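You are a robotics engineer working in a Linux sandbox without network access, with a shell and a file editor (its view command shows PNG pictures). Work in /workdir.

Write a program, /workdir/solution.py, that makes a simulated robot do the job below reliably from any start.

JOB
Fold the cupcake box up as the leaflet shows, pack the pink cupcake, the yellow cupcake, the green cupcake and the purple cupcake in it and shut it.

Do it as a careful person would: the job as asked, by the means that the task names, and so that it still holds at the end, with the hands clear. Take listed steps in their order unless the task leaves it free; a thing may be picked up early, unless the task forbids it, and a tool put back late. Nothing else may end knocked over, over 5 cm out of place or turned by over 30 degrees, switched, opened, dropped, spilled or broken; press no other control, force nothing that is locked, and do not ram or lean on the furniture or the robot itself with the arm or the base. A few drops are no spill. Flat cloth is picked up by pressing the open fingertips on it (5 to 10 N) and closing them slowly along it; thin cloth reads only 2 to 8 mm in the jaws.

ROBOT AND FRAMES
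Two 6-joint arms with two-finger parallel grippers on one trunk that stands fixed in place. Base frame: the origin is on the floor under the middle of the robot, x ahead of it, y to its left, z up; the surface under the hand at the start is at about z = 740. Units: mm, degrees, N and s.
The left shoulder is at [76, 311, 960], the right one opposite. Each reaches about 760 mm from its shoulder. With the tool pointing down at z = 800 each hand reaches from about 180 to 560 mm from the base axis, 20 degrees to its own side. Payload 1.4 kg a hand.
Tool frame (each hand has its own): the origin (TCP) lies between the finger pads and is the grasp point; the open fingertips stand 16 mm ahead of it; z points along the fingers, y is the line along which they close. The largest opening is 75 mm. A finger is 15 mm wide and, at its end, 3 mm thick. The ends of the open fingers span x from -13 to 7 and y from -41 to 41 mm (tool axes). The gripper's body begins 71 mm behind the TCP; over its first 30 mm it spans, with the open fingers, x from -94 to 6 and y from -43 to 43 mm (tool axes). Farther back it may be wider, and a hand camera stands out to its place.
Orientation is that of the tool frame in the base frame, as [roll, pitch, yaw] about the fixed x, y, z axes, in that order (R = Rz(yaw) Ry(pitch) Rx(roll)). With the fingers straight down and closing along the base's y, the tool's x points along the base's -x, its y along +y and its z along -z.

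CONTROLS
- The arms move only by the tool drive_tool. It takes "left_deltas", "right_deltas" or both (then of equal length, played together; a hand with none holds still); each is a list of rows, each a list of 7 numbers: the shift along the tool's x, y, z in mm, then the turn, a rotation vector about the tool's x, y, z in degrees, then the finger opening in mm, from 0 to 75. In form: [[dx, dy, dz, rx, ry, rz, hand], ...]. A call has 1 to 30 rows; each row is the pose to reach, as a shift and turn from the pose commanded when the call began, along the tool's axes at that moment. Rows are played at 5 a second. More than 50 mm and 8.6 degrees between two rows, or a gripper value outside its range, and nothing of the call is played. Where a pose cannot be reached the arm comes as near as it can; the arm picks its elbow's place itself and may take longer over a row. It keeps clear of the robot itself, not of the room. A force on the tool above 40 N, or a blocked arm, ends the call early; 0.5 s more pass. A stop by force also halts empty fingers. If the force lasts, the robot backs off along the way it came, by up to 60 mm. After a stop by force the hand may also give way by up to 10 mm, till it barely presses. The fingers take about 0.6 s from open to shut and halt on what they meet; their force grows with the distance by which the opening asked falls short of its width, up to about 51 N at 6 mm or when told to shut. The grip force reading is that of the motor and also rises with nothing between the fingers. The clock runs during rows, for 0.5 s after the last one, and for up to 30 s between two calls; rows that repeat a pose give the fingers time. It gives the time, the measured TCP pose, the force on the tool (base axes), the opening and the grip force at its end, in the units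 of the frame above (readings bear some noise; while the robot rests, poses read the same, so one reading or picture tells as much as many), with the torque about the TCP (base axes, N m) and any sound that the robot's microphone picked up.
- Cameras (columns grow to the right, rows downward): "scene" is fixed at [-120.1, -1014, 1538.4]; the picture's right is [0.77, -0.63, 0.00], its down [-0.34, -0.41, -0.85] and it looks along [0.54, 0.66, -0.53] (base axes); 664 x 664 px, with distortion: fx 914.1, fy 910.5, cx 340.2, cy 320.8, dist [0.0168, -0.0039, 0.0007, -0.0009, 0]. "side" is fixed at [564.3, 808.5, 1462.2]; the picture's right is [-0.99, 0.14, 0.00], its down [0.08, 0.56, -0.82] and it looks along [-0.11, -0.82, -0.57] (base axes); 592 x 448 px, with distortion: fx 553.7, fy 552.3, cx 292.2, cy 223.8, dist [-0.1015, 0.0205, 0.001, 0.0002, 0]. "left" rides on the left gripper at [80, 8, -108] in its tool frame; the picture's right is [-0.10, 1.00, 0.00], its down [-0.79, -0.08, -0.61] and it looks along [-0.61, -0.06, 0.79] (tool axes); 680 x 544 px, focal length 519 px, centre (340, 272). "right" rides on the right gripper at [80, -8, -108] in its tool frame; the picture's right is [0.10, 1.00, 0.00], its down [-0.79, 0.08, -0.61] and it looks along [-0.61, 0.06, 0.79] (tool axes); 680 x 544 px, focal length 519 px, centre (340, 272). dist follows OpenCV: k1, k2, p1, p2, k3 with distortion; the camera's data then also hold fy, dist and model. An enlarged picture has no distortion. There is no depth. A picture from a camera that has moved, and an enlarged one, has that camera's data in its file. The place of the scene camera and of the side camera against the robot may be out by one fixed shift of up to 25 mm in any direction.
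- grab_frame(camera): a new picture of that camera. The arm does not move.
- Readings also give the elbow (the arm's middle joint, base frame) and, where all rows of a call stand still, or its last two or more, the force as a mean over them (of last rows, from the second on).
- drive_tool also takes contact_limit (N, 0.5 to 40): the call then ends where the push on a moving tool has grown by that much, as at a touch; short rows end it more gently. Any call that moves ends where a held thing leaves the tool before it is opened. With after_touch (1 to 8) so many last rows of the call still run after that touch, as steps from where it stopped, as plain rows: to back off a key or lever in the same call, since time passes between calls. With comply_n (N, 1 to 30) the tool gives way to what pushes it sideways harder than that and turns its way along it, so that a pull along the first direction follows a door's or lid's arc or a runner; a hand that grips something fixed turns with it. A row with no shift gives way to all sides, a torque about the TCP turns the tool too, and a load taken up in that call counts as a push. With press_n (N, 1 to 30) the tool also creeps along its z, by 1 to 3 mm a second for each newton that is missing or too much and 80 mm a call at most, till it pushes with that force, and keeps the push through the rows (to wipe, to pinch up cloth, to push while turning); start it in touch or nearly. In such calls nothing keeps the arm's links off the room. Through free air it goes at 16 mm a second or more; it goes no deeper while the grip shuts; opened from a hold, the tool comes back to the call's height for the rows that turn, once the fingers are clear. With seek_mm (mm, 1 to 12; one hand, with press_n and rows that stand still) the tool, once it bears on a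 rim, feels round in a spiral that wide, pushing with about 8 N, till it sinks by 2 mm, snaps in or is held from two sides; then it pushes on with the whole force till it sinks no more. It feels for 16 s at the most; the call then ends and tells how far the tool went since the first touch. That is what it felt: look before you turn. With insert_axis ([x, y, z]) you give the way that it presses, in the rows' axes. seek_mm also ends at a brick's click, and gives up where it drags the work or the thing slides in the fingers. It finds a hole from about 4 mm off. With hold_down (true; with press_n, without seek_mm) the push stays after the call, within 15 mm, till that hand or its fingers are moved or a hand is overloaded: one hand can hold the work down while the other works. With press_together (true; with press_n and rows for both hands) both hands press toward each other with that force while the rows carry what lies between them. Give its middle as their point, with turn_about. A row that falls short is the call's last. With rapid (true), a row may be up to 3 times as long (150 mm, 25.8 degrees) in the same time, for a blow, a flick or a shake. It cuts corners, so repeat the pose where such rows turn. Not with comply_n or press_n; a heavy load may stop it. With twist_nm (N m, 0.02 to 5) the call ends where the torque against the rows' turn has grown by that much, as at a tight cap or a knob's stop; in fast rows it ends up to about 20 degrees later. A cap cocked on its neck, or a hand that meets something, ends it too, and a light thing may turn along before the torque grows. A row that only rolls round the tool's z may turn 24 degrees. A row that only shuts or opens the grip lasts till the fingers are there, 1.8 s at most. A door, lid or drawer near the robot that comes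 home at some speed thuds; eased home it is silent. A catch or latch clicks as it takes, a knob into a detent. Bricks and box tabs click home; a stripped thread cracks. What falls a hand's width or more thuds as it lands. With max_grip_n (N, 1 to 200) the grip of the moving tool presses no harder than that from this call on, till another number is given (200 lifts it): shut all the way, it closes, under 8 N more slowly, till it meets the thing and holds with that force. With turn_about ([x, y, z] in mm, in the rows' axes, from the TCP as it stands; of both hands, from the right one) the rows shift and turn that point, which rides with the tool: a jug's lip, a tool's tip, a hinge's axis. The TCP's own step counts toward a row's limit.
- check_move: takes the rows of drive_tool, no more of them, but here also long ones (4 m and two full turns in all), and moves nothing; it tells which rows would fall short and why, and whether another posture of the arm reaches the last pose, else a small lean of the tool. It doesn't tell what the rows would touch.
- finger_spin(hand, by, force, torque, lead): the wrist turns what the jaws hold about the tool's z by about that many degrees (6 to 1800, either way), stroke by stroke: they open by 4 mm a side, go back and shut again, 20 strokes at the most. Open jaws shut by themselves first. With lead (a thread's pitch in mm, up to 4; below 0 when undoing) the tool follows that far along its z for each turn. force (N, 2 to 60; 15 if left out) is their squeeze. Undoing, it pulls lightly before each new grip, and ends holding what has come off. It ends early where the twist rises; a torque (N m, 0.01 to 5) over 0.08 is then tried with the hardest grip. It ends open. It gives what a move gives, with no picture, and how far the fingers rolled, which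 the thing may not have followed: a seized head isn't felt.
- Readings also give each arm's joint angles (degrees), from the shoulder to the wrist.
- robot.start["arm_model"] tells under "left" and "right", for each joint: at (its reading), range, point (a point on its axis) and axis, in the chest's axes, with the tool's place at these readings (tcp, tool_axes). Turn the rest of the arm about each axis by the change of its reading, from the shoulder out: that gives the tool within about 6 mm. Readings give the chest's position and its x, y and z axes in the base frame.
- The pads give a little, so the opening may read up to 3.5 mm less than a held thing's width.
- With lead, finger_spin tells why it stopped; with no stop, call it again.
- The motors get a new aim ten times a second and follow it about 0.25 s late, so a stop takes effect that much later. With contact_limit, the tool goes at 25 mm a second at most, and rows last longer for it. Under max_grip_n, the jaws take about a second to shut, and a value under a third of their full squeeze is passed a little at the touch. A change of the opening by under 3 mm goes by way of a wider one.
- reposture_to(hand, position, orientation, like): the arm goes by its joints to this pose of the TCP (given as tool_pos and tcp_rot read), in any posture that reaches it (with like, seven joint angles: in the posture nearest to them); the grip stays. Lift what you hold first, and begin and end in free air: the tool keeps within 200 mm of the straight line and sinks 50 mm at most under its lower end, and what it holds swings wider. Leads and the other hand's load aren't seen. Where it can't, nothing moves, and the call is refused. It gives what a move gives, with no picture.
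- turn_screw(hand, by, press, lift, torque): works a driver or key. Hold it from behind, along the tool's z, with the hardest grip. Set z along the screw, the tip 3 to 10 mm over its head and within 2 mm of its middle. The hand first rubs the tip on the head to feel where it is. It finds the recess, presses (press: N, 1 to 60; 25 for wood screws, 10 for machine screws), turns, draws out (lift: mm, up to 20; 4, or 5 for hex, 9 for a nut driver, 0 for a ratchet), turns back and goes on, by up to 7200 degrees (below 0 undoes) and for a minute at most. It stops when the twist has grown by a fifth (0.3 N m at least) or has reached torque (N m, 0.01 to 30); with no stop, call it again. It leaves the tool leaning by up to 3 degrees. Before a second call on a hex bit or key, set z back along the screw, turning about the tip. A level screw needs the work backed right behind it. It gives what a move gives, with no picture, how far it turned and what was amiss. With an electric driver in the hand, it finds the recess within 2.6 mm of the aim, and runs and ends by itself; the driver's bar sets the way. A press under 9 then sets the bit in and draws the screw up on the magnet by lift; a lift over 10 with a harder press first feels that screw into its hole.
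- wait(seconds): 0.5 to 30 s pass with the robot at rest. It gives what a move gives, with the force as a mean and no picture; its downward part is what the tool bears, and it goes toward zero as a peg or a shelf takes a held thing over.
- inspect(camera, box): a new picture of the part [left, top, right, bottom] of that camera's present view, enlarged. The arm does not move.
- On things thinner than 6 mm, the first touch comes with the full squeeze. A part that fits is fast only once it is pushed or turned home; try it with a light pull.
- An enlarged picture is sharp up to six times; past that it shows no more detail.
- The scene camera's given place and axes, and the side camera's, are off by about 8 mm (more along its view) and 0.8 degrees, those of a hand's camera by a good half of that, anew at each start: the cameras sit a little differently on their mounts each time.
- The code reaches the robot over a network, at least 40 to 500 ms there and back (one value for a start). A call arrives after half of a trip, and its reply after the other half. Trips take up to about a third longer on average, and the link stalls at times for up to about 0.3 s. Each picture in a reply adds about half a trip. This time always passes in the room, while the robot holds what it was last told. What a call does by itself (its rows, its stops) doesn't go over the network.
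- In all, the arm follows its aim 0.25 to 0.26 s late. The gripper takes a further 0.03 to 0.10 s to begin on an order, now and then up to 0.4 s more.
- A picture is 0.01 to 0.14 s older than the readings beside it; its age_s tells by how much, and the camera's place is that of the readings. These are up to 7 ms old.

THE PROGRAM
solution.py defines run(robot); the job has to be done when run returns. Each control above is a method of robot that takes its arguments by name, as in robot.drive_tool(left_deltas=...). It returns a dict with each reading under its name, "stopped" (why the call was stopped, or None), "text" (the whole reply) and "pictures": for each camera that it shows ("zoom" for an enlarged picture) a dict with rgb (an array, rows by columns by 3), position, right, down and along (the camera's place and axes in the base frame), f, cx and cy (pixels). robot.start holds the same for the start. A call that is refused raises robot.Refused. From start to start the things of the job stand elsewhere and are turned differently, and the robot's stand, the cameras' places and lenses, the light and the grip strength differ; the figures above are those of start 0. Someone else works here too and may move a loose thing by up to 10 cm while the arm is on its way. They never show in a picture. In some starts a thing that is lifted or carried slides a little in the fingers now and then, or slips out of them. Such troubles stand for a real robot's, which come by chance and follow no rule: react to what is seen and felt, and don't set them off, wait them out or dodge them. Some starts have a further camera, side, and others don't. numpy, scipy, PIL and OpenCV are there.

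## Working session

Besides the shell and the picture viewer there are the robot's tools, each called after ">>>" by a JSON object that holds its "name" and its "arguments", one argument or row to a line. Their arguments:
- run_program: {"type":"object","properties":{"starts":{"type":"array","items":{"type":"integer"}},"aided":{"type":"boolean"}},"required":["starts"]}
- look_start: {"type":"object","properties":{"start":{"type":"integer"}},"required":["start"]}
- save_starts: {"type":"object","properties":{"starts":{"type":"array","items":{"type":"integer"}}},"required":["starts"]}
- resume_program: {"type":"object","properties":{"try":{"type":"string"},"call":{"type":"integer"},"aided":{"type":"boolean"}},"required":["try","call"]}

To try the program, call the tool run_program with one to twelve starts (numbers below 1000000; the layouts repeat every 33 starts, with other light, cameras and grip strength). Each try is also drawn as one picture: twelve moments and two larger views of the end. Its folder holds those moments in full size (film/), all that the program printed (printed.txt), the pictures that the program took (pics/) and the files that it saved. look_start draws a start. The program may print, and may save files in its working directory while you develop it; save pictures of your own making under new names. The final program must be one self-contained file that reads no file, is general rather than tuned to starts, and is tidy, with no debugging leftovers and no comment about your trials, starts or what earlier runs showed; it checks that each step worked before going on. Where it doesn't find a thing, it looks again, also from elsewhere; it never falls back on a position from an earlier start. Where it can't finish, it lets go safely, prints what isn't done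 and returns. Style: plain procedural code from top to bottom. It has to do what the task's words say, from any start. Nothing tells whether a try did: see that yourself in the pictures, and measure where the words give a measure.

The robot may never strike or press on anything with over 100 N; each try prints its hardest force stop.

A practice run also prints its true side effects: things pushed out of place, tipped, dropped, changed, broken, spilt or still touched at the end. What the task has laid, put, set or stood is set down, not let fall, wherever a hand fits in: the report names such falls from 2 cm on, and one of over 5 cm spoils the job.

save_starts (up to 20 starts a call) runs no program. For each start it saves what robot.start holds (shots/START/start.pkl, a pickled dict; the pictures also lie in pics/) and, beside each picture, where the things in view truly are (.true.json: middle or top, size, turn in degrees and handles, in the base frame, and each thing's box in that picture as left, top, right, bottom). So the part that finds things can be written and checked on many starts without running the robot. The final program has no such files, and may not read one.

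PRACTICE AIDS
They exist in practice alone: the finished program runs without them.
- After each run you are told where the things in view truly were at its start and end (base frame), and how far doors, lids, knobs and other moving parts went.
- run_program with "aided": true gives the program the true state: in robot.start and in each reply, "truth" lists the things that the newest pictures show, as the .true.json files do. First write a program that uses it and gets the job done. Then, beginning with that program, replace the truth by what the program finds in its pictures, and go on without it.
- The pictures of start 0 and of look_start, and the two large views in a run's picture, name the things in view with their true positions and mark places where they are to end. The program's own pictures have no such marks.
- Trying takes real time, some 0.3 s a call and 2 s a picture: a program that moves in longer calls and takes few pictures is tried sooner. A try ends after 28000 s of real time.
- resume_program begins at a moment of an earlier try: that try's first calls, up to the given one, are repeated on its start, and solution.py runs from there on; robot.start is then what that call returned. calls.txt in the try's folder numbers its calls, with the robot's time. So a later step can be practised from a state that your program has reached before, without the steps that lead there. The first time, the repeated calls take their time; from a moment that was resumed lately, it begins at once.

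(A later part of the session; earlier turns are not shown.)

```bash
cd /workdir && cat src/c_arm.py src/d_see.py
```

```text
# ---------------------------------------------------------------- moving the arms

STIFFNESS = np.array([80.0, 80.0, 80.0, 10.0, 10.0, 10.0])  # N m per radian
OPEN = 75.0
NO_FORCE = np.zeros(3)
ROLLS = np.array([rot(UP * angle) for angle in range(-120, 121, 20)])
ARM = {}
CAMERAS = {}  # the first picture of each camera


class Trouble(Exception):
    """A step did not go as it should."""


def step(T, opening, force=NO_FORCE, finger=0.0):
    """A tool pose and opening, with the force to exert at the tips' middle or (finger +-1) at one tip."""
    return T, float(opening), np.asarray(force, float), float(finger)


def moved(B, steps):
    return [step(B @ T, opening, B[:3, :3] @ force, finger) for T, opening, force, finger in steps]


def read_pose(reading, hand):
    R = Rotation.from_euler("xyz", reading[hand + "_tcp_rot"], degrees=True).as_matrix()
    return pose(R, reading[hand + "_tool_pos"])


def camera_pose(picture):
    return pose(np.stack([picture["right"], picture["down"], picture["along"]], 1), picture["position"])


def start_arms(robot):
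    CAMERAS.update(robot.start["pictures"])
    for hand in SIDE:
        T = read_pose(robot.start, hand)
        mount = inverse(T) @ camera_pose(CAMERAS[hand])
        ARM[hand] = {"aim": T, "step": step(T, OPEN), "reading": robot.start, "offsets": np.zeros(6),
                     "base": np.eye(4), "given mount": mount, "mount": mount, "fingers": None, "watches": None}


def joints_at(hand, T):
    return joint_angles(hand, inverse(ARM[hand]["base"]) @ T)


def corrected(hand, T):
    """The true pose for a pose as it is read."""
    return ARM[hand]["base"] @ chain(hand, joint_angles(hand, T) + ARM[hand]["offsets"])[0]


# Balls (tool x, y, z) that cover the camera and the gripper, and the radii of these and of the arm's balls.
HULL = np.array([[88.0, 0.0, -118.0], [-44.0, 0.0, -115.0], [-80.0, 55.0, -80.0], [-80.0, -55.0, -80.0],
                 [-5.0, 35.0, -80.0], [-5.0, -35.0, -80.0], [-12.0, 0.0, -40.0]])
RADII = np.array([28.0, 42.0, 20.0, 20.0, 16.0, 16.0, 22.0, 58.0, 42.0, 48.0, 36.0, 42.0, 58.0, 42.0])


def arm_balls(hand, q):
    """The middles of the balls that cover an arm, from the hand to the shoulder."""
    T, points, axes = chain(hand, q)
    root, elbow, wrist, swivel = (points[..., i, :] for i in range(1, 5))
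    knee = elbow * 0.75 + wrist * 0.25 + np.cross(wrist - elbow, axes[..., 2, :]) * 0.18
    links = [swivel + 38.0 * SIDE[hand] * axes[..., 4, :], swivel, wrist * 1.05 - elbow * 0.05, (wrist + knee) / 2,
             knee, elbow, elbow * 0.6 + root * 0.4]
    hull = HULL @ np.swapaxes(T[..., :3, :3], -1, -2) + T[..., None, :3, 3]
    return np.concatenate([hull, np.stack(links, -2)], -2)


def joint_margin(hand, q):
    """How far joint angles are from their limits (degrees), and the arm from the robot's shoulder plate (in 2 mm)."""
    balls = arm_balls(hand, q)[..., :10, :]
    plate = np.hypot(np.maximum(balls[..., 0] - 165.0, 0.0), np.maximum(balls[..., 2] - 920.0, 0.0)) - RADII[:10]
    return np.minimum(np.minimum(q - LOW, HIGH - q).min(-1), np.minimum(q[..., 2] - 26.0, plate.min(-1)) / 2)


def reach_margin(hand, T):
    q = joints_at(hand, T)
    return np.minimum(joint_margin(hand, q), (arm_balls(hand, q)[..., 2] - RADII - TABLE_Z).min(-1))


def arms_gap(left, right):
    """The least distance between the arms, for two sets of their balls."""
    distances = np.linalg.norm(left.reshape(-1, len(RADII), 1, 1, 3) - right.reshape(-1, len(RADII), 3), axis=-1)
    return (distances - RADII[:, None, None] - RADII).min()


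def tool_pose(hand):
    return corrected(hand, read_pose(ARM[hand]["reading"], hand))


def jaw_gap(hand):
    return ARM[hand]["reading"][hand + "_opening"]


def give(hand, target):
    """How far each joint gives way under the force of a step (or of arrays of steps)."""
    T, opening, force, finger = target
    T, points, axes = chain(hand, joints_at(hand, T))
    contact = tip_of(T) + T[..., :3, 1] * np.asarray(finger * opening / 2)[..., None]
    return np.degrees((np.cross(axes, contact[..., None, :] - points) * force[..., None, :]).sum(-1) / 1000.0 / STIFFNESS)


def aim_for(hand, target):
    """The pose to command: the joints are springs, so a force is asked for by aiming beyond the contact."""
    return chain(hand, joints_at(hand, target[0]) + give(hand, target) - ARM[hand]["offsets"])[0]


def blend(a, b, t):
    return step(between(a[0], b[0], t), *(u * (1 - t) + v * t for u, v in zip(a[1:], b[1:])))


def stay_clear(robot, hand, others):
    """Swings a hand that only watches further out, if it is in the way of these poses of the other."""
    if ARM[hand]["watches"] is not None:
        balls = arm_balls(hand, joint_angles(hand, ARM[hand]["aim"]))
        if arms_gap(balls, arm_balls(OTHER[hand], joint_angles(OTHER[hand], others))) < 50.0:
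            spot = np.array([140.0, 540.0 * SIDE[hand], 1000.0])
            travel(robot, hand, step(tool(spot, -UP, shoulder(hand) - spot), OPEN))
            ARM[hand]["watches"] = spot


def drive_together(robot, plans, pace=1.0, rest=0, **options):
    """Takes each hand through its steps; pace 1 is as fast as rows may go, and rest rows follow at the end."""
    rows = [{hand: (ARM[hand]["aim"], ARM[hand]["step"]) for hand in plans}]
    for targets in zip(*plans.values()):
        last = rows[-1]
        moves = [inverse(last[hand][0]) @ aim_for(hand, target) for hand, target in zip(plans, targets)]
        size = max(max(np.linalg.norm(D[:3, 3]) / 42.0, np.linalg.norm(rot_vector(D[:3, :3])) / 7.2) for D in moves)
        count = math.ceil(max(size, 0.01) / pace)
        for i in range(count):
            steps = {hand: blend(last[hand][1], target, (i + 1) / count) for hand, target in zip(plans, targets)}
            rows.append({hand: (aim_for(hand, steps[hand]), steps[hand]) for hand in plans})
    rows += [rows[-1]] * rest
    for hand in plans:
        stay_clear(robot, OTHER[hand], np.array([row[hand][0] for row in rows]))
    for first in range(1, len(rows), 24):
        part = rows[first:first + 24]
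        for hand in plans:
            deltas = [(inverse(ARM[hand]["aim"]) @ row[hand][0], row[hand][1][1]) for row in part]
            options[hand + "_deltas"] = [[*D[:3, 3].tolist(), *rot_vector(D[:3, :3]).tolist(), opening] for D, opening in deltas]
            ARM[hand]["aim"], ARM[hand]["step"] = part[-1][hand]
            ARM[hand]["watches"] = None
        try:
            reading = robot.drive_tool(**options)
        except robot.Refused as refusal:
            reading = {**robot.wait(seconds=0.5), "stopped": str(refusal)}
        for arm in ARM.values():
            arm["reading"] = reading
        BOX["clicks"] += reading["text"].count("click")
        if reading["stopped"] or "would meet" in reading["text"] or "out of reach" in reading["text"]:
            for hand, arm in ARM.items():
                arm["aim"], arm["step"] = read_pose(reading, hand), step(tool_pose(hand), arm["step"][1])
            raise Trouble("an arm was held up: %s" % (reading["stopped"] or "it fell short"))


def drive(robot, hand, steps, pace=1.0, rest=0, **options):
    drive_together(robot, {hand: steps}, pace, rest, **options)


def raised(hand, T, height):
    """The pose with its tips at least this high, turned as far as the joints' limits demand."""
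    for _ in range(3):
        T = shift(UP * max(0.0, TABLE_Z + height - tip_of(T)[2])) @ T
        T = ARM[hand]["base"] @ chain(hand, np.clip(joints_at(hand, T), LOW + [6, 6, 26, 6, 6, 6], HIGH - 6.0))[0]
    return T


def route(hand, start, end, height):
    """Poses from start up to a height, across by the joints, and to above end."""
    a, b = (joints_at(hand, raised(hand, T, height)) for T in (start, end))
    count = max(1, math.ceil(np.abs(b - a).max() / 20.0))
    return [raised(hand, ARM[hand]["base"] @ chain(hand, a + (b - a) * i / count)[0], height) for i in range(count + 1)]


def travel(robot, hand, target):
    T, opening = ARM[hand]["step"][:2]
    poses = route(hand, T, target[0], max(120.0, box_points(BOX["angles"])[:, 2].max() + 45.0))
    drive(robot, hand, [step(poses[0], opening)] + [step(P, target[1]) for P in poses[1:]] + [target])


def aimed(hand, eye, target):
    """Tool poses whose camera stands at the eye and sees the target just above the gap between the fingers."""
    along = unit(target - eye)
    right = unit(np.cross(X + UP, along))
    return pose(np.stack([right, np.cross(along, right), along], 1) @ ROLLS @ rot(-X * 14.0), eye) @ inverse(ARM[hand]["mount"])


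def parked(hand, target):
    """A high pose on the hand's own side that looks at the target and, if it can be, hides it from no fixed camera."""
    poses = np.vstack([aimed(hand, np.array([x, y * SIDE[hand], z]), target)
                       for x in (210.0, 270.0, 330.0) for y in (400.0, 480.0, 560.0) for z in (1060.0, 1100.0, 1140.0, 1180.0)])
    balls, tips = arm_balls(hand, joints_at(hand, poses)), tip_of(poses)
    merit = 40.0 * np.minimum(reach_margin(hand, poses), 6.0) + tips[:, 2] + 3.0 * np.minimum(tips[:, 2], TABLE_Z + 270.0)
    merit += 2.0 * np.minimum(tips[:, 1] * SIDE[hand], 340.0)
    for camera in CAMERAS.keys() - ARM.keys():
        sight = unit(CAMERAS[camera]["position"] - target)
        merit += (np.linalg.norm(np.cross(balls - target, sight), axis=-1) - RADII).min(1).clip(0.0, 170.0) / 2
    return raised(hand, poses[merit.argmax()], 0.0)


def park(robot, hand, target=None):
    """Takes a hand out of the way, where it looks at the target, or else at the box."""
    if target is None:
        target = apply(place_pose(BOX["place"]), box_points(BOX["angles"]).mean(0))
    if ARM[hand]["watches"] is None or np.linalg.norm(ARM[hand]["watches"] - target) > 70.0:
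        travel(robot, hand, step(parked(hand, target), OPEN))
        ARM[hand]["watches"] = target


# ---------------------------------------------------------------- pictures

CARD_COLOUR = np.array([0.47, 0.18])  # log(R/B) and log(R/G), against the grey table
CAST = {}
FIXED = {}  # what takes each fixed camera from its given pose to its true one


PLATE = np.array([[x, y, z] for x in (-60.0, 172.0) for y in (-415.0, 415.0) for z in (840.0, 905.0)])


def robot_mask(view, camera):
    """Where the robot's own plate, mast and arms hide the table."""
    mask = np.zeros(view["value"].shape, np.uint8)
    balls = [(np.array([-25.0, 0.0, z]), 40.0) for z in range(900, 1700, 25)]
    for hand in SIDE.keys() - {camera}:
        T = tool_pose(hand)
        q = joints_at(hand, T)
        links = np.vstack([shoulder(hand) - UP * 50.0, chain(hand, q)[1][1:5]])
        balls += [*zip(arm_balls(hand, q), RADII + 12.0), *((point, 34.0) for point in apply(T, [[x, y, z] for y in (-42, 42) for x, z in ((-5, -10), (-50, -60))]))]
        balls += [(a + (b - a) * t, 50.0) for a, b in zip(links, links[1:]) for t in np.linspace(0.0, 1.0, 10)]
    for point, radius in balls:
        depth = apply(inverse(view["C"]), point)[2]
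        if depth > 2.0 * radius:
            cv2.circle(mask, np.round(project(view, point)).astype(int).tolist(), int(radius * view["K"][0, 0] / depth), 1, -1)
    if apply(inverse(view["C"]), PLATE)[:, 2].min() > 50.0:
        cv2.fillConvexPoly(mask, cv2.convexHull(np.round(project(view, PLATE)).astype(np.int32)), 1)
    return mask > 0


def true_camera(camera, given):
    if camera in ARM:
        return corrected(camera, given @ inverse(ARM[camera]["given mount"])) @ ARM[camera]["mount"]
    return FIXED.get(camera, np.eye(4)) @ given


def lens_of(picture):
    return np.array([[picture["f"], 0, picture["cx"] - 0.5], [0, picture.get("fy", picture["f"]), picture["cy"] - 0.5], [0, 0, 1.0]])


def view_of(picture, camera):
    """A picture without distortion, with its colours measured against grey, and its camera's true pose."""
    K, rgb, given = lens_of(picture), picture["rgb"], camera_pose(picture)
    if picture.get("dist") is not None:
        rgb = cv2.undistort(rgb, K, np.asarray(picture["dist"], float))
    rgb = cv2.GaussianBlur(rgb.astype(np.float32), (0, 0), 0.8) + 2.0
    view = {"camera": camera, "K": K, "given": given, "C": true_camera(camera, given), "rgb": rgb, "value": rgb.mean(-1)}
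    view["seen"] = ~robot_mask(view, camera)
    if camera in ARM and ARM[camera]["fingers"] is not None:
        view["seen"] &= ~ARM[camera]["fingers"]
    colour = np.log(rgb[..., :1] / rgb[..., [2, 1]])
    if camera not in CAST:
        middle = cv2.warpPerspective(np.ones((100, 150), np.uint8), table_homography(view, (300, -450), 4.0), rgb.shape[1::-1])
        grey = (np.abs(colour) < [0.27, 0.16]).all(-1) & (view["value"] > 75) & (view["value"] < 200)
        grey = grey & (middle > 0) if (grey & (middle > 0)).sum() > 1500 else grey
        CAST[camera] = np.median(colour[grey], axis=0) if grey.any() else np.zeros(2)
    view["colour"] = colour - CAST[camera].astype(np.float32)
    warm, red = view["colour"][..., 0], view["colour"][..., 1]
    view["card"] = (warm > 0.3) & (warm < 0.72) & (np.abs(red - 0.4 * warm) < 0.04) & (view["value"] > 35)
    return view


def grab(robot, camera):
    return view_of(robot.grab_frame(camera=camera)["pictures"][camera], camera)


def enlarge(robot, camera, points):
    """An enlarged view of these points from a fixed camera; None if it does not see them."""
    picture = CAMERAS[camera]
    size = np.array(picture["rgb"].shape[1::-1])
    pixels = project({"K": lens_of(picture)}, points, true_camera(camera, camera_pose(picture)))
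    low, high = np.clip(pixels.min(0), 0, size), np.clip(pixels.max(0), 0, size)
    if (high - low).min() < 20:
        return None
    return view_of(robot.inspect(camera=camera, box=[int(edge) for edge in (*low, *high)])["pictures"]["zoom"], camera)


def project(view, points, C=None):
    local = apply(inverse(view["C"] if C is None else C), points) @ view["K"].T
    return local[..., :2] / np.maximum(local[..., 2:], 1.0)


def table_homography(view, corner, cell, height=0.0):
    """Takes a map's column (along y) and row (along x) to the picture's pixels."""
    to_world = np.array([[0, cell, corner[0]], [cell, 0, corner[1]], [0, 0, TABLE_Z + height], [0, 0, 1.0]])
    return view["K"] @ inverse(view["C"])[:3] @ to_world


MAP_CORNER, MAP_CELL, MAP_SHAPE = np.array([-100.0, -900.0]), 4.0, (325, 425)


def from_above(view, image, height=0.0):
    """An image of this view drawn on the map of the table; zero where the camera does not see."""
    H = table_homography(view, MAP_CORNER, MAP_CELL, height)
    rows, columns = np.indices(MAP_SHAPE)
    ahead = H[2, 0] * columns + H[2, 1] * rows + H[2, 2] > 50.0
    return ahead * cv2.warpPerspective(image.astype(np.float32) * view["seen"], H, MAP_SHAPE[::-1],
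                                       flags=cv2.INTER_LINEAR | cv2.WARP_INVERSE_MAP)


def sample(image, pixels, outside=0.0):
    return ndimage.map_coordinates(image, [pixels[..., 1], pixels[..., 0]], order=1, cval=outside, output=float)


def find_blank(views, near=None, radius=60.0, turns=range(-180, 180, 4)):
    """The place where the flat blank's outline best fits the card in these views, and how well (1 at most)."""
    evidence = sum(from_above(v, 2.0 * v["card"] - (v["value"] > 65), CARD) for v in views)
    evidence = np.clip(evidence, -1, 1).astype(np.float32)
    allowed = np.ones(MAP_SHAPE, bool)
    if near is not None:
        allowed = np.linalg.norm(np.indices(MAP_SHAPE).transpose(1, 2, 0) * MAP_CELL + MAP_CORNER - near[:2], axis=-1) < radius
    best = (-1.0, None)
    for angle in turns:
        shape = np.zeros((191, 191), np.uint8)
        for panel in PANELS.values():
            cells = (panel["outline"] @ rot(UP * angle).T)[:, 1::-1] / MAP_CELL + 95
            cv2.fillPoly(shape, [np.round(cells * 16).astype(np.int32)], 1, shift=4)
        inner = shape - cv2.erode(shape, np.ones((13, 13), np.uint8)) * 0.7
        template = (inner - (cv2.dilate(shape, np.ones((11, 11), np.uint8)) - shape)).astype(np.float32)
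        score = cv2.filter2D(evidence, -1, template, borderType=cv2.BORDER_CONSTANT) * allowed / np.abs(template).sum()
        cell = np.unravel_index(score.argmax(), MAP_SHAPE)
        if score[cell] > best[0]:
            best = (score[cell], np.array([*(MAP_CORNER + MAP_CELL * np.array(cell)), angle]))
    return best[1], best[0]


def panel_edges(panel, spacing=4.0):
    """Points along a flat panel's outline, and the way out at each."""
    points, normals = [], []
    for a, b in zip(panel["outline"], np.roll(panel["outline"], -1, 0)):
        length = np.linalg.norm(b - a)
        for along in np.arange(3.0, length - 2.5, spacing) if length > 9 else []:
            points.append(a + (b - a) * along / length)
            normals.append(np.cross(b - a, UP) / length)
    return np.array(points).reshape(-1, 3), np.array(normals).reshape(-1, 3)


EDGES = {name: panel_edges(panel) for name, panel in PANELS.items()}


def silhouette(view, place, angles):
    mask = np.zeros(view["value"].shape, np.uint8)
    for name, panel in PANELS.items():
        corners = np.vstack([panel["outline"] + UP * CARD / 2, panel["outline"] - UP * CARD / 2])
        pixels = project(view, apply(place_pose(place) @ folded(name, angles), corners))
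        cv2.fillConvexPoly(mask, cv2.convexHull(np.round(np.clip(pixels, -3000, 3000) * 16).astype(np.int32)), 1, shift=4)
    return mask


def outline_matches(view, place, angles, reach):
    """Points of the box's silhouette, each with the pixel, within reach, where card gives way to table."""
    mask = silhouette(view, place, angles)
    warmth = view["rgb"][..., 0] - view["rgb"][..., 2]
    span = np.arange(-reach - 3, reach + 3.1, 0.5)
    matches, expected = {}, 0
    for name, (points, normals) in EDGES.items():
        T = place_pose(place) @ folded(name, angles)
        pixels = project(view, apply(T, points))
        along = project(view, apply(T, points + np.cross(UP, normals))) - pixels
        across = along[:, ::-1] * [1, -1] / np.maximum(np.linalg.norm(along, axis=1, keepdims=True), 1e-6)
        across *= np.where(sample(mask, pixels + 7 * across) > sample(mask, pixels - 7 * across), -1, 1)[:, None]
        outward = ((project(view, apply(T, points + UP)) - pixels) * across).sum(1)
        points = points + np.sign(outward)[:, None] * UP * CARD / 2
        pixels = project(view, apply(T, points))
        line = pixels[:, None] + span[None, :, None] * across[:, None]
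        free = (sample(mask, pixels[:, None] + np.linspace(3, max(reach, 9), 4)[None, :, None] * across[:, None]).max(1) < 0.5)
        free &= sample(view["seen"], line[:, ::4]).min(1) > 0.99
        if not free.any():
            continue
        line, points, pixels, across = line[free], points[free], pixels[free], across[free]
        profile = sample(warmth, line)
        fall = (profile[:, :-4] - profile[:, 4:])[:, 4:-4]
        fall *= (sample(view["card"], line)[:, :-12] > 0.5) & (sample(view["colour"][..., 0], line)[:, 12:] < 0.25)
        peak = np.clip(fall.argmax(1), 1, fall.shape[1] - 2)
        before, top, after = (fall[np.arange(len(peak)), peak + i] for i in (-1, 0, 1))
        offset = span[6:-6][peak] + np.clip(0.25 * (before - after) / np.minimum(before - 2 * top + after, -1e-6), -0.25, 0.25)
        good = top > 7
        matches[name] = (points[good], (pixels + offset[:, None] * across)[good], across[good])
        expected += free.sum()
    return matches, expected


def outline_errors(view, matches, place, angles, C):
    B = place_pose(place)
    return np.concatenate([np.zeros(0)] + [((project(view, apply(B @ folded(name, angles), points), C) - pixels) * across).sum(1)
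                                           for name, (points, pixels, across) in matches.items()])


def fit_camera(view, place):
    """Moves the view's camera till the flat blank fits its picture. Returns the matches, or None if it does not fit."""
    for reach in (30, 18, 9, 5, 3):
        matches, expected = outline_matches(view, place, {}, reach)

        def errors(x):
            C = view["C"] @ pose(rot(x[:3]), x[3:])
            return np.r_[outline_errors(view, matches, place, {}, C), x[:3] * 0.5, x[3:] * 0.1]

        fit = least_squares(errors, np.zeros(6), loss="cauchy", f_scale=max(reach / 8, 0.6))
        view["C"] = view["C"] @ pose(rot(fit.x[:3]), fit.x[3:])
    close = (np.abs(fit.fun[:-6]) < 1.0).sum()
    return matches if close > max(70, 0.55 * expected) else None


def find_fingers(views):
    """The mask of a hand's own open fingers, dark in all its views, and the pixels of their tips."""
    relative = np.max([v["value"] / np.median(v["value"][:180]) for v in views], axis=0)
    dark = ndimage.binary_opening(relative < 0.62, iterations=2)
    mask, tips = np.zeros(dark.shape, np.uint8), []
    for left, right in ((0, 340), (340, 680)):
        labels = ndimage.label(dark[110:420, left:right])[0]
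        if not labels.any():
            return None, None
        rows, columns = np.nonzero(labels == np.bincount(labels.ravel())[1:].argmax() + 1)
        pixels = np.stack([columns + left, rows + 110], 1)
        cv2.fillConvexPoly(mask, cv2.convexHull(np.vstack([pixels, [[left * 2, 420]]]).astype(np.int32)), 1)
        tips.append([pixels[rows <= rows.min() + 3, 0].mean(), rows.min() + 109.5])
    mask[410:] = 1
    return ndimage.binary_dilation(mask, iterations=5), np.array(tips)


def calibrate(sightings, tips, place):
    """Fits each arm's joint offsets, base and camera mount, and the blank's place, to fitted views of the blank."""
    spread = np.array([2.0] * 6 + [0.4] * 3 + [3.5] * 3 + [0.5] * 3 + [8.0, 8.0, 4.0])

    def errors(x):
        out = [x[:36]]
        for hand, values in zip(SIDE, x[:36].reshape(2, 18) * spread):
            arm = ARM[hand]
            arm["offsets"] = values[:6]
            arm["mount"] = arm["given mount"] @ pose(rot(values[6:9]), values[9:12])
            arm["base"] = shift(values[15:]) @ turn(shoulder(hand), values[12:15])
            for view, seen_from in sightings[hand]:
                T = place_pose(place + x[36:]) @ seen_from @ inverse(arm["mount"])
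                model = corrected(hand, view["given"] @ inverse(arm["given mount"]))
                out += [(tip_of(T) - tip_of(model)) / 1.5, rot_vector(T[:3, :3] @ model[:3, :3].T) / 0.35]
            if tips[hand] is not None:
                pixels = project(sightings[hand][0][0], [[6.5, -39.0, 16.0], [6.5, 39.0, 16.0]], arm["mount"])
                out.append((pixels - tips[hand]).ravel() / 2.0)
        return np.concatenate(out)

    x = least_squares(errors, np.zeros(39), loss="soft_l1", f_scale=2.0, max_nfev=25).x
    errors(x)
    return place + x[36:]


def viewpoints(hand, target, distance):
    """Reachable tool poses whose camera sees the target above the fingers."""
    poses = []
    for angle in range(-180, 180, 20):
        for pitch in (-20, 0, 20):
            for roll in (-25, 0, 25):
                T = pose(rot(UP * angle) @ rot(X * roll) @ rot(Y * pitch) @ tool(NO_FORCE, -UP, X)[:3, :3], NO_FORCE)
                poses.append(shift(target - apply(T @ ARM[hand]["mount"], distance * unit([0.0, -0.27, 1.0]))) @ T)
    poses = np.array(poses)
    return poses[reach_margin(hand, poses) > 8.0]
```

```bash
cd /workdir && cat src/e_plan.py && cat src/b_box.py src/d_tab.py && cat dev/vl.py dev/vall.py dev/vsum.py
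```

```text
# ---------------------------------------------------------------- choosing where and how to work

# A motion is a list of phases, a phase a list of steps, all in the frame of the box's base.
# A task is a list of the motions that one hand could do, or two such lists: the worker's and the helper's.

BOX = {"place": None, "angles": {}, "clicks": 0, "aside": set(), "goal": np.zeros(3), "shunned": [], "forked": None, "over": {}, "upright": set()}


def stacked(motions):
    rows = [[s for phase in motion for s in phase] for motion in motions]
    return [np.array([[s[i] for s in row] for row in rows]) for i in range(4)] + [sum(map(len, motions[0][:5]))]


def room_around(balls, cakes=None):
    """How far an arm's balls are from the table, the things that stand about and the cupcakes."""
    height = balls[..., 2] - TABLE_Z
    room = np.minimum(height, map_value("tall", balls) + 0.4 * height - 20.0)
    for cake in CAKES.values() if cakes is None else cakes:
        room = np.minimum(room, np.linalg.norm(balls - cake - UP * CAKE, axis=-1) - CAKE)
    return room - RADII


def ease(hand, stack, B, cakes=None):
    """For each motion, how far it stays from all that limits the arm, and the balls of the arm along it."""
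    T, force = B @ stack[0], stack[2] @ B[:3, :3].T
    q = joints_at(hand, T)
    margin = np.minimum(q - LOW, HIGH - q).min((-1, -2))
    margin = np.minimum(margin, (q[..., 2].min(-1) - 26.0) / 2)
    balls = np.zeros((len(q), 2 * q.shape[1], len(RADII), 3))
    near = margin > 0
    if near.any():
        q, bend = q[near], give(hand, (T[near], stack[1][near], force[near], stack[3][near]))
        lead = np.linalg.norm((chain(hand, q + bend)[0] - chain(hand, q)[0])[..., :3, 3], axis=-1).max(-1)
        support = np.where(force[near][..., 2] < -6.5, map_value("table", tip_of(T[near])), 99.0).min(-1)
        q = np.concatenate([q, q + bend - ARM[hand]["offsets"]], 1)
        balls[near] = arm_balls(hand, q)
        room = room_around(balls[near][:, :T.shape[1]], cakes)
        strain = np.abs(bend).max((-1, -2))
        margins = [joint_margin(hand, q).min(-1), room.min((-1, -2)), 4.0 * (15.0 - strain), (116.0 - lead) / 2, support - 12.0]
        margin[near] = np.min(margins, axis=0).clip(max=16.0) - 0.1 * strain
    return margin, balls[:, np.arange(balls.shape[1]) % T.shape[1] < stack[4]]


def best_way(stacks, B, workers):
    """The margin, the worker and the motion of each hand that suit a task best with the box at B."""
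    best = (-99.0, None, None)
    for worker in workers:
        margin, balls = ease(worker, stacks[0], B)
        if len(stacks) == 1 or margin.max() <= max(best[0], 0.0):
            best = max(best, (margin.max() - 50.0 * (len(stacks) - 1), worker, [margin.argmax()]), key=lambda way: way[0])
            continue
        other, other_balls = ease(OTHER[worker], stacks[1], B)
        for i in np.argsort(-margin)[:6]:
            for j in np.argsort(-other):
                if min(margin[i], other[j]) <= max(best[0], 0.0):
                    break
                gap = arms_gap(balls[i], other_balls[j]) / 3.0 - 10.0
                best = max(best, (min(margin[i], other[j], gap), worker, [i, j]), key=lambda way: way[0])
    return best


def box_points(angles, names=PANELS):
    return np.vstack([apply(folded(name, angles), PANELS[name]["outline"]) for name in names])


def laid(points, places):
    """Where points of the box lie on the table, for each of these places."""
    spots = (points[:, 0] + 1j * points[:, 1]) * np.exp(1j * np.radians(places[..., 2:])) + places[..., :1] + 1j * places[..., 1:2]
    return np.stack([spots.real, spots.imag], -1)


def off_the_robot(*states):
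    """A test of places: whether the box, in each of these states, keeps off the robot's shoulder plate."""
    points = np.vstack([apply(move, box_points(angles)) for move, angles in states])
    return lambda places: laid(points[points[:, 2] > 75.0], places)[..., 0].min(-1, initial=999.0) > 192.0


def box_room(places, resting=np.zeros((0, 3))):
    """For each place, how far the box is from other things, and it and the resting points from the table's edge."""
    outline = np.vstack([box_points(BOX["angles"]), [[x, y, 0] for x in (-72, 0, 72) for y in range(-50, 100, 40)],
                         apply(folded("lid", BOX["angles"]), [[x, y, 0] for x in (-72, 0, 72) for y in range(150, 300, 40)])])
    points = laid(outline, places)
    reach = 570.0 - np.hypot(places[..., 0] - 60.0, np.abs(places[..., 1]) - 300.0)
    clear = map_value("tall", points)
    for cake in (spot for colour, spot in CAKES.items() if not packed(colour)):
        clear = np.minimum(clear, np.hypot(points[..., 0] - cake[0], points[..., 1] - cake[1]) - CAKE)
    return np.min([clear.min(-1) - 15.0, (points[..., 0] - 130.0 - 55.0 * (outline[:, 2] > 80.0)).min(-1), reach,
                   map_value("table", laid(np.vstack([resting, [[-30, -20, 0], [30, -20, 0], [0, 110, 0]]]), places)).min(-1) - 10.0], axis=0)


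GRID_CORNER, GRID_STEP = np.array([240.0, -480.0, 0.0]), np.array([40.0, 40.0, 15.0])
GRID = np.indices((11, 22, 24)).transpose(1, 2, 3, 0) * GRID_STEP + GRID_CORNER


def way_length(a, b):
    return np.linalg.norm((b - a) * [1, 1, 3], axis=-1)


def way_to(goal, room):
    """The places through which the box can slide to the goal, with one corner at most; None if there is no way."""
    here = BOX["place"]

    def free(a, b, shares):
        cells = (a[..., None, :] + (b - a)[..., None, :] * shares[:, None] - GRID_CORNER) / GRID_STEP
        cells[..., 2] %= 24
        return ndimage.map_coordinates(room, np.moveaxis(cells, -1, 0), order=1, mode="nearest").min(-1)

    least = min(free(here, here, np.zeros(1)) - 2.0, 0.0)
    corners = np.vstack([here, GRID[room[..., :24] > 0]])
    corners[:, 2] = here[2] + wrap(corners[:, 2] - here[2])
    goals = np.column_stack([np.tile(goal[:2], (len(corners), 1)), corners[:, 2] + wrap(goal[2] - corners[:, 2])])
    shares = np.linspace(0.0, 1.0, 13)
    good = np.minimum(free(here, corners, shares), free(corners, goals, shares)) >= least
    if not good.any():
        return None
    i = np.where(good, way_length(here, corners) + way_length(corners, goals) + 100.0 * (np.arange(len(good)) > 0), np.inf).argmin()
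    return [corners[i], goals[i]][int(i == 0):]


def best_place(tasks, resting, suits=()):
    """The merit of the best place, a near one where each of these tasks is easy, and the way there; None if there is none."""
    here = BOX["place"]
    stacks = [[stacked(motions) for motions in task] for task in tasks]
    room = box_room(GRID).clip(max=30.0)
    room = np.concatenate([room, room[..., :1]], -1)
    places = np.vstack([here, GRID[box_room(GRID, resting) > 0]])
    places[:, 2] = here[2] + wrap(places[:, 2] - here[2])
    costs = way_length(here, places) / 120.0 + 2.0
    costs[0] = 0.0 if box_room(here, resting) > -10 else 50.0
    for place in BOX["shunned"]:
        costs += 12.0 * (way_length(np.column_stack([places[:, :2], place[2] + wrap(places[:, 2] - place[2])]), place) < 70.0)
    if not walls_to_hold():
        costs[1:] += np.maximum(np.linalg.norm(places[1:, :2] - WORK[:2], axis=1) - 80.0, 0.0) / 15.0
        costs += np.maximum(np.abs(places[:, 2] - here[2]) - 8.0, 0.0) ** 0.5
    for test in suits:
        costs += 50.0 * ~test(places)
    best = (-30.0, None)
    for i in np.argsort(costs):
        if 12.0 - costs[i] < best[0]:
            break
        merit = 12.0
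        for stack in stacks:
            if merit - costs[i] > best[0] and merit > 0:
                merit = min(merit, best_way(stack, place_pose(places[i]), SIDE)[0])
        if merit > 2.0 and merit - costs[i] > best[0]:
            way = way_to(places[i], room) if i else []
            best = best if way is None else (merit - costs[i], way)
    return best


def cost_of(task):
    """How hard a task is with the box where it is, or a short way off."""
    stacks = [stacked(motions) for motions in task]
    shifts = np.array([[0, 0, 0], [0, 0, 30], [0, 0, -30], [0, 0, 60], [0, 0, -60]])
    places = [BOX["place"]] + [np.r_[WORK[:2], BOX["place"][2]] + change for change in shifts]
    return next((i for i, place in enumerate(places) if best_way(stacks, place_pose(place), SIDE)[0] > 4.0), len(places))


def prepare(task, workers=SIDE):
    """The worker and the motions, in the robot's frame, for a task with the box where it is."""
    B = place_pose(BOX["place"])
    margin, worker, chosen = best_way([stacked(motions) for motions in task], B, workers)
    log("   way", worker, [int(i) for i in chosen or []], "margin %.0f" % margin)
    if margin < 0:
        raise Trouble("the box is out of reach")
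    return (worker, *([moved(B, phase) for phase in motions[i]] for motions, i in zip(task, chosen)))


# ---------------------------------------------------------------- the box

CARD = 3.0


def box_panels():
    """Each panel's parent, a point of its crease, the way out from the crease and its outline, as it lies flat."""
    def symmetric(half):
        return half + [(-x, y) for x, y in half[::-1]]

    panels = {
        "base": (None, (0, 0), X, symmetric([(76.5, -81.5), (76.5, 81.5)])),
        "front": ("base", (0, -81.5), -Y, symmetric([(74.1, -134.7), (74.1, -81.5)])),
        "rim": ("front", (0, -134.7), -Y, symmetric([(74.1, -141.4), (74.1, -134.7)])),
        "inner": ("rim", (0, -141.4), -Y, symmetric([(24, -193.7), (26, -196.7), (58, -196.7), (60, -193.7),
                                                     (71.2, -193.7), (74.1, -141.4)])),
        "back": ("base", (0, 81.5), Y, symmetric([(74.1, 81.5), (74.1, 134.8)])),
        "lid": ("back", (0, 134.8), Y, symmetric([(72, 134.8), (72, 288)])),
        "flap": ("lid", (0, 288), Y, symmetric([(67.8, 288), (55.9, 333.5)]))}
    ear = [(80, 78), (128.1, 78), (128.1, 119), (118.3, 138.7), (80, 138.7)]
    wing = [(72, 140.8), (82, 143.2), (91, 149.4), (99.6, 159.2), (108.2, 172), (117.5, 190), (117.5, 264), (72, 282)]
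    for name, s in (("right", 1), ("left", -1)):
        def mirrored(outline, t=1):
            return [(s * x, t * y) for x, y in outline][::s * t]

        panels[name + " side"] = ("base", (s * 76.5, 0), s * X, mirrored([(76.5, -78), (130, -78), (130, 78), (76.5, 78)]))
        panels[name + " front ear"] = (name + " side", (s * 104, -78), -Y, mirrored(ear, -1))
        panels[name + " back ear"] = (name + " side", (s * 104, 78), Y, mirrored(ear))
        panels[name + " wing"] = ("lid", (s * 72, 227), s * X, mirrored(wing))
    return {name: {"parent": parent, "crease": np.array([*point, CARD / 2]), "out": out, "axis": np.cross(out, UP),
                   "outline": np.array([(x, y, CARD / 2) for x, y in outline])}
            for name, (parent, point, out, outline) in panels.items()}


PANELS = box_panels()
CREASES = [name for name in PANELS if name != "base"]
SIDES = ("left side", "right side")


def place_pose(place):
    """The pose of the box's base for a place (x, y, turn) on the table."""
    return pose(rot(UP * place[2]), [place[0], place[1], TABLE_Z])


def folded(name, angles):
    """The pose that takes a panel from lying flat to where these crease angles put it."""
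    panel = PANELS[name]
    if panel["parent"] is None:
        return np.eye(4)
    return folded(panel["parent"], angles) @ turn(panel["crease"], panel["axis"] * angles.get(name, 0.0))


# ---------------------------------------------------------------- the table and the cupcakes on it

MAP = {}  # for each cell, how far it is inside the table's edge, and how far from the things that stand about
MAP_POINTS = np.indices(MAP_SHAPE).transpose(1, 2, 0) * MAP_CELL + MAP_CORNER
CAKES = {}  # where each cupcake that is not yet packed or in the hand stands
CAKE = 22.0  # a cupcake is about a ball of this radius
FROSTING = {"pink": (0.38, 0.55), "yellow": (1.1, 0.15), "green": (0.08, -0.32), "purple": (-0.18, 0.28)}
FROSTING_HEIGHT = 35.0


def map_value(name, points):
    return sample(MAP[name], ((points[..., :2] - MAP_CORNER) / MAP_CELL)[..., ::-1], -50.0)


def best_span(coordinate, weights):
    """The interval of a coordinate over which the weights have the largest sum."""
    low = coordinate.min()
    total = np.r_[0.0, np.bincount(((coordinate - low) / MAP_CELL).astype(int), weights).cumsum()]
    end = (total - np.minimum.accumulate(total)).argmax()
    return low + MAP_CELL * np.array([total[:end + 1].argmin(), end])


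def fit_table(evidence):
    """How far each cell lies inside the rectangle that holds the most evidence."""
    points, weights = MAP_POINTS[::2, ::2].reshape(-1, 2), evidence[::2, ::2].ravel() - 0.01
    best = (-np.inf, None, None)
    for angle in np.arange(-45.0, 45.0, 1.5):
        axes = rot(UP * angle)[:2, :2]
        coordinates = (points @ axes).T
        inside, spans = [np.abs(c - np.median(c[weights > 0])) < 150.0 for c in coordinates], [None, None]
        for i in (0, 1, 0, 1):
            spans[i] = best_span(coordinates[i], weights * inside[1 - i])
            inside[i] = (coordinates[i] >= spans[i][0]) & (coordinates[i] < spans[i][1])
        best = max(best, (weights[inside[0] & inside[1]].sum(), axes, np.array(spans)), key=lambda fit: fit[0])
    coordinates = MAP_POINTS @ best[1]
    return np.minimum(coordinates - best[2][:, 0], best[2][:, 1] - coordinates).min(-1)


def map_table(views, place):
    """Finds the table's edges, and the things that stand on it: where no view shows the bare table."""
    blank = np.zeros(MAP_SHAPE, np.uint8)
    for panel in PANELS.values():
        cells = (apply(place_pose(place), panel["outline"])[:, :2] - MAP_CORNER) / MAP_CELL
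        cv2.fillPoly(blank, [np.round(cells[:, ::-1]).astype(np.int32)], 1)
    around = ndimage.distance_transform_edt(blank == 0) * MAP_CELL
    bare, floor, lit = np.zeros((3, *MAP_SHAPE))
    for view in views:
        warm, red = view["colour"][..., 0], view["colour"][..., 1]
        grey = (np.abs(warm) < 0.17) & (np.abs(red) < 0.1)
        near = (from_above(view, grey & (view["value"] > 65)) > 0.99) & (around > 20.0) & (around < 130.0)
        if near.sum() > 300:
            brightness = view["value"] / np.median(from_above(view, view["value"])[near])
            bare += from_above(view, grey & (brightness > 0.68) & (brightness < 1.22))
            floor += from_above(view, (warm > 0.4) & (red < 0.36 * warm) & (red > -0.1) & (brightness > 0.3))
            lit += from_above(view, (brightness > 1.22) | (np.abs(warm) > 0.25) & (brightness > 0.4))
    MAP["table"] = fit_table(np.where(around < 10.0, 0.3, np.clip(bare - 3.0 * floor, -2.0, 1.0)) * np.exp(-around / 250.0))
    things = (lit > 0.5) & (bare < 0.5) & (MAP["table"] > 25.0) & (around > 25.0)
    for cake in CAKES.values():
        things &= np.linalg.norm(MAP_POINTS - cake[:2], axis=-1) > 60.0
    labels, count = ndimage.label(ndimage.binary_opening(ndimage.binary_closing(things), iterations=2))
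    tall = np.zeros(MAP_SHAPE, np.uint8)
    for i in range(count):
        cells = np.argwhere(labels == i + 1)[:, ::-1].astype(np.int32)
        if len(cells) * MAP_CELL ** 2 > 1200.0:
            cv2.fillConvexPoly(tall, cv2.convexHull(cells), 1)
    tall[0, 0] = 1
    MAP["tall"] = ndimage.distance_transform_edt(tall == 0) * MAP_CELL


def frosting(view, colour):
    """How much each pixel looks like this frosting."""
    miss = (view["colour"] - FROSTING[colour]) / (0.45 * np.linalg.norm(FROSTING[colour]))
    if colour == "yellow":
        warm, red = view["colour"][..., 0], view["colour"][..., 1]
        return (warm > 0.8) & (red < 0.2 * warm) & (red > 0.0) & (view["value"] > 60)
    return ((miss ** 2).sum(-1) < 1.0) & (view["value"] > 45)


def find_cake(views, colour):
    """Where a cupcake stands, or None if these views do not show it."""
    evidence = sum(from_above(view, frosting(view, colour), FROSTING_HEIGHT) for view in views) * (MAP["table"] > 0)
    score = ndimage.gaussian_filter(evidence, 3.0) - ndimage.gaussian_filter(evidence, 9.0)
    cell = np.unravel_index(score.argmax(), MAP_SHAPE)
    if score[cell] < 0.22:
        return None
    weights = evidence * (np.linalg.norm(MAP_POINTS - MAP_POINTS[cell], axis=-1) < 32.0)
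    return np.r_[(MAP_POINTS * weights[..., None]).sum((0, 1)) / weights.sum(), TABLE_Z]
# offline evaluation of the look
exec(open('/workdir/dev/lib.py').read())
NAMES={'front wall':'front','wall top':'rim','inner wall':'inner','back wall':'back','lid':'lid','lid flap':'flap','right lid wing':'right wing','left lid wing':'left wing'}
SHORT={'front':'F','rim':'T','inner':'I','back':'B','lid':'L','flap':'P'}
def short(k): return SHORT.get(k) or ''.join(w[0] for w in k.split())
def load(f,drop=()):
    d=pickle.load(open(f,'rb'))
    for a in d['ARM'].values():
        if a['fingers'] is not None: a['fingers']=np.unpackbits(a['fingers']).reshape(544,680)>0
    for g in ('ARM','CAST','FIXED','BOX','CAKES'): globals()[g].clear(); globals()[g].update(d[g])
    MAP.update(pickle.load(open(f.rsplit('/',1)[0]+'/ck_0.pkl','rb'))['MAP'])
    views=[]; BOX['held']=set()
    if BOX['angles']['front']>85: BOX['held']|={'left front ear','right front ear'}
    if BOX.get('latched'): BOX['held']|={'front','rim','inner'}
    for k in BOX['held']: BOX['angles'][k]=90.0
    for c,p,readings in d['pics']:
        if c in drop: continue
        for h in ARM: ARM[h]['reading']=readings[h]
        views.append(view_of({**p,'rgb':cv2.imdecode(p['rgb'],1)[...,::-1]},c))
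    TH=d['TH']; b=TH['cupcake box']; yaw=b['yaw']
    y2=bearing(np.subtract(TH['lid']['centre'],b['centre']))-90
    if abs(wrap(y2-yaw))<1.0 and TH['lid']['now']<30: yaw=y2
    B=BOX['W']@place_pose([*b['centre'][:2],yaw])
    return views,np.array([B[0,3],B[1,3],bearing(B[:3,0])]),{NAMES.get(k,k):t['now'] for k,t in TH.items() if 'now' in t and NAMES.get(k,k) in CREASES},b
def draw(name='pics/v.png',size=520):
    views,B,angles,*_=D['fit']; ims=[]
    for v in views:
        fr=panel_frames(B,angles); pts,ac,shown,free=contours(v,fr,slice(None)); sup=edge_support(v,fr,slice(None))[0]; px=project(v,pts)
        lo=np.clip(px.min(0)-25,0,None); hi=np.minimum(px.max(0)+25,v['shade'].shape[::-1]); s=size/max((hi-lo).max(),50)
        g=np.exp(v['shade'])-12; im=np.dstack([g*np.exp(v['brown']/4),g,g*np.exp(-v['brown']/4)])*np.where(v['seen'],1.15,0.5)[...,None]
        im=cv2.warpAffine(np.clip(im,0,255).astype(np.uint8),np.array([[s,0,-lo[0]*s],[0,s,-lo[1]*s]]),(size,size))
        for p,fr_,su in zip((px[shown]-lo)*s,free[shown],sup[shown]): cv2.circle(im,(int(p[0]*8),int(p[1]*8)),9,(255,0,0) if su<0 else (0,255,0) if fr_ else (0,255,255),-1,cv2.LINE_AA,3)
        ims.append(im)
    save(name,ims,2)
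def one(f,drop=()):
    views,place,angles,b=load(f,drop); t=time.time(); exp=dict(BOX['angles']); ep=BOX['place'].copy()
    p,a,q=fit_box(views); e=p-place; e[2]=wrap(e[2]); c=D['coarse']; ce=np.array([*c[:2,3],bearing(c[:3,0])])-place; ce[2]=wrap(ce[2])
    return dict(f=f,e=e,ce=ce,q=q,a=a,true=angles,exp=exp,t=time.time()-t,tilt=b['tilt'],doubt=D['fit'][3],n=D['fit'][5].sum(),place=place,held=set(BOX['held']),ep=ep)
def line(r,thr=2.5):
    return '%s e%s q%.2f n%d t%d %.1fs '%(r['f'].split('runs/')[1].replace('_start','s').replace('/look',':')[:-4],r['e'].round(1),r['q'],r['n'],r['tilt'],r['t'])+' '.join('%s %.0f(%.0f e%.0f)'%(short(k),r['a'][k],v,r['exp'][k]) for k,v in r['true'].items() if abs(r['a'][k]-v)>thr and k not in r['held'])
if __name__=='__main__':
    for n in sys.argv[2:]:
        print(line(one('/workdir/runs/%s/look%03d.pkl'%(sys.argv[1],int(n)))))
    draw()
import os; os.environ['OMP_NUM_THREADS']=os.environ['OPENBLAS_NUM_THREADS']='1'
src=open('/workdir/dev/vl.py').read().split("if __name__")[0]; exec(src); cv2.setNumThreads(1)
from multiprocessing import Pool
DROP=tuple(os.environ.get('DROP','').split())
def job(f):
    try: return one(f,DROP)
    except Exception as e:
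        import traceback; print(f,traceback.format_exc()[-300:]); return None
if __name__=='__main__':
    fs=sorted(sum((glob.glob('/workdir/runs/%s/look*.pkl'%p) for p in sys.argv[3:]),[]))[::int(sys.argv[2])]
    with Pool(2) as p: R=[r for r in p.map(job,fs,4) if r]
    pickle.dump(R,open('/workdir/dev/res_%s.pkl'%sys.argv[1],'wb'))
src=open('/workdir/dev/vl.py').read().split("if __name__")[0]; exec(src)
R=pickle.load(open('/workdir/dev/res_%s.pkl'%sys.argv[1],'rb')); thr=float(sys.argv[2]) if len(sys.argv)>2 else 5
for r in R: r['true']={k:v for k,v in r['true'].items() if k in CREASES}
print(len(R),'t %.1f'%np.mean([r['t'] for r in R]),'q',np.percentile([r['q']*100 for r in R],[0,2,10,50]))
for run in sorted({r['f'].split('/')[3] for r in R}):
    S=[r for r in R if run+'/' in r['f'] and np.abs(r['e']).max()<15]; P=np.array([r['place'] for r in S]); E=np.array([r['e'] for r in S]); w=np.median(E[:,2]); c=P[:,:2]-P[:,:2].mean(0)
    res=E-np.c_[-c[:,1]*np.radians(w),c[:,0]*np.radians(w),np.full(len(S),w)]; m=np.median(res,0); res-=m; print(run,'bias',m[:2],'%.1f'%w,'sd',res.std(0),'max',np.abs(res).max(0))
groups={'side':'side','ear':'ear','wing':'wing','front':'front','rim':'rim','inner':'inner','back':'back','lid':'lid','flap':'flap'}
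for g in groups:
    out=g
    for lo,hi in ((-60,-6),(-6,6),(6,35),(35,70),(70,130)):
        e=np.array([r['a'][k]-v for r in R for k,v in r['true'].items() if k.split()[-1]==g and lo<=v<hi and k not in r['held']])
        if len(e): out+='  [%d,%d) n%d %.1f±%.1f'%(lo,hi,len(e),np.median(e),np.percentile(np.abs(e-np.median(e)),90))
    print(out)
bad=[r for r in R if np.abs(r['e']).max()>8 or any(abs(r['a'][k]-v)>(thr*3 if k in('rim','inner') else thr) and k not in r['held'] for k,v in r['true'].items())]
print(len(bad),'bad')
for r in bad[:int(sys.argv[3]) if len(sys.argv)>3 else 30]: print(line(r,thr))
```

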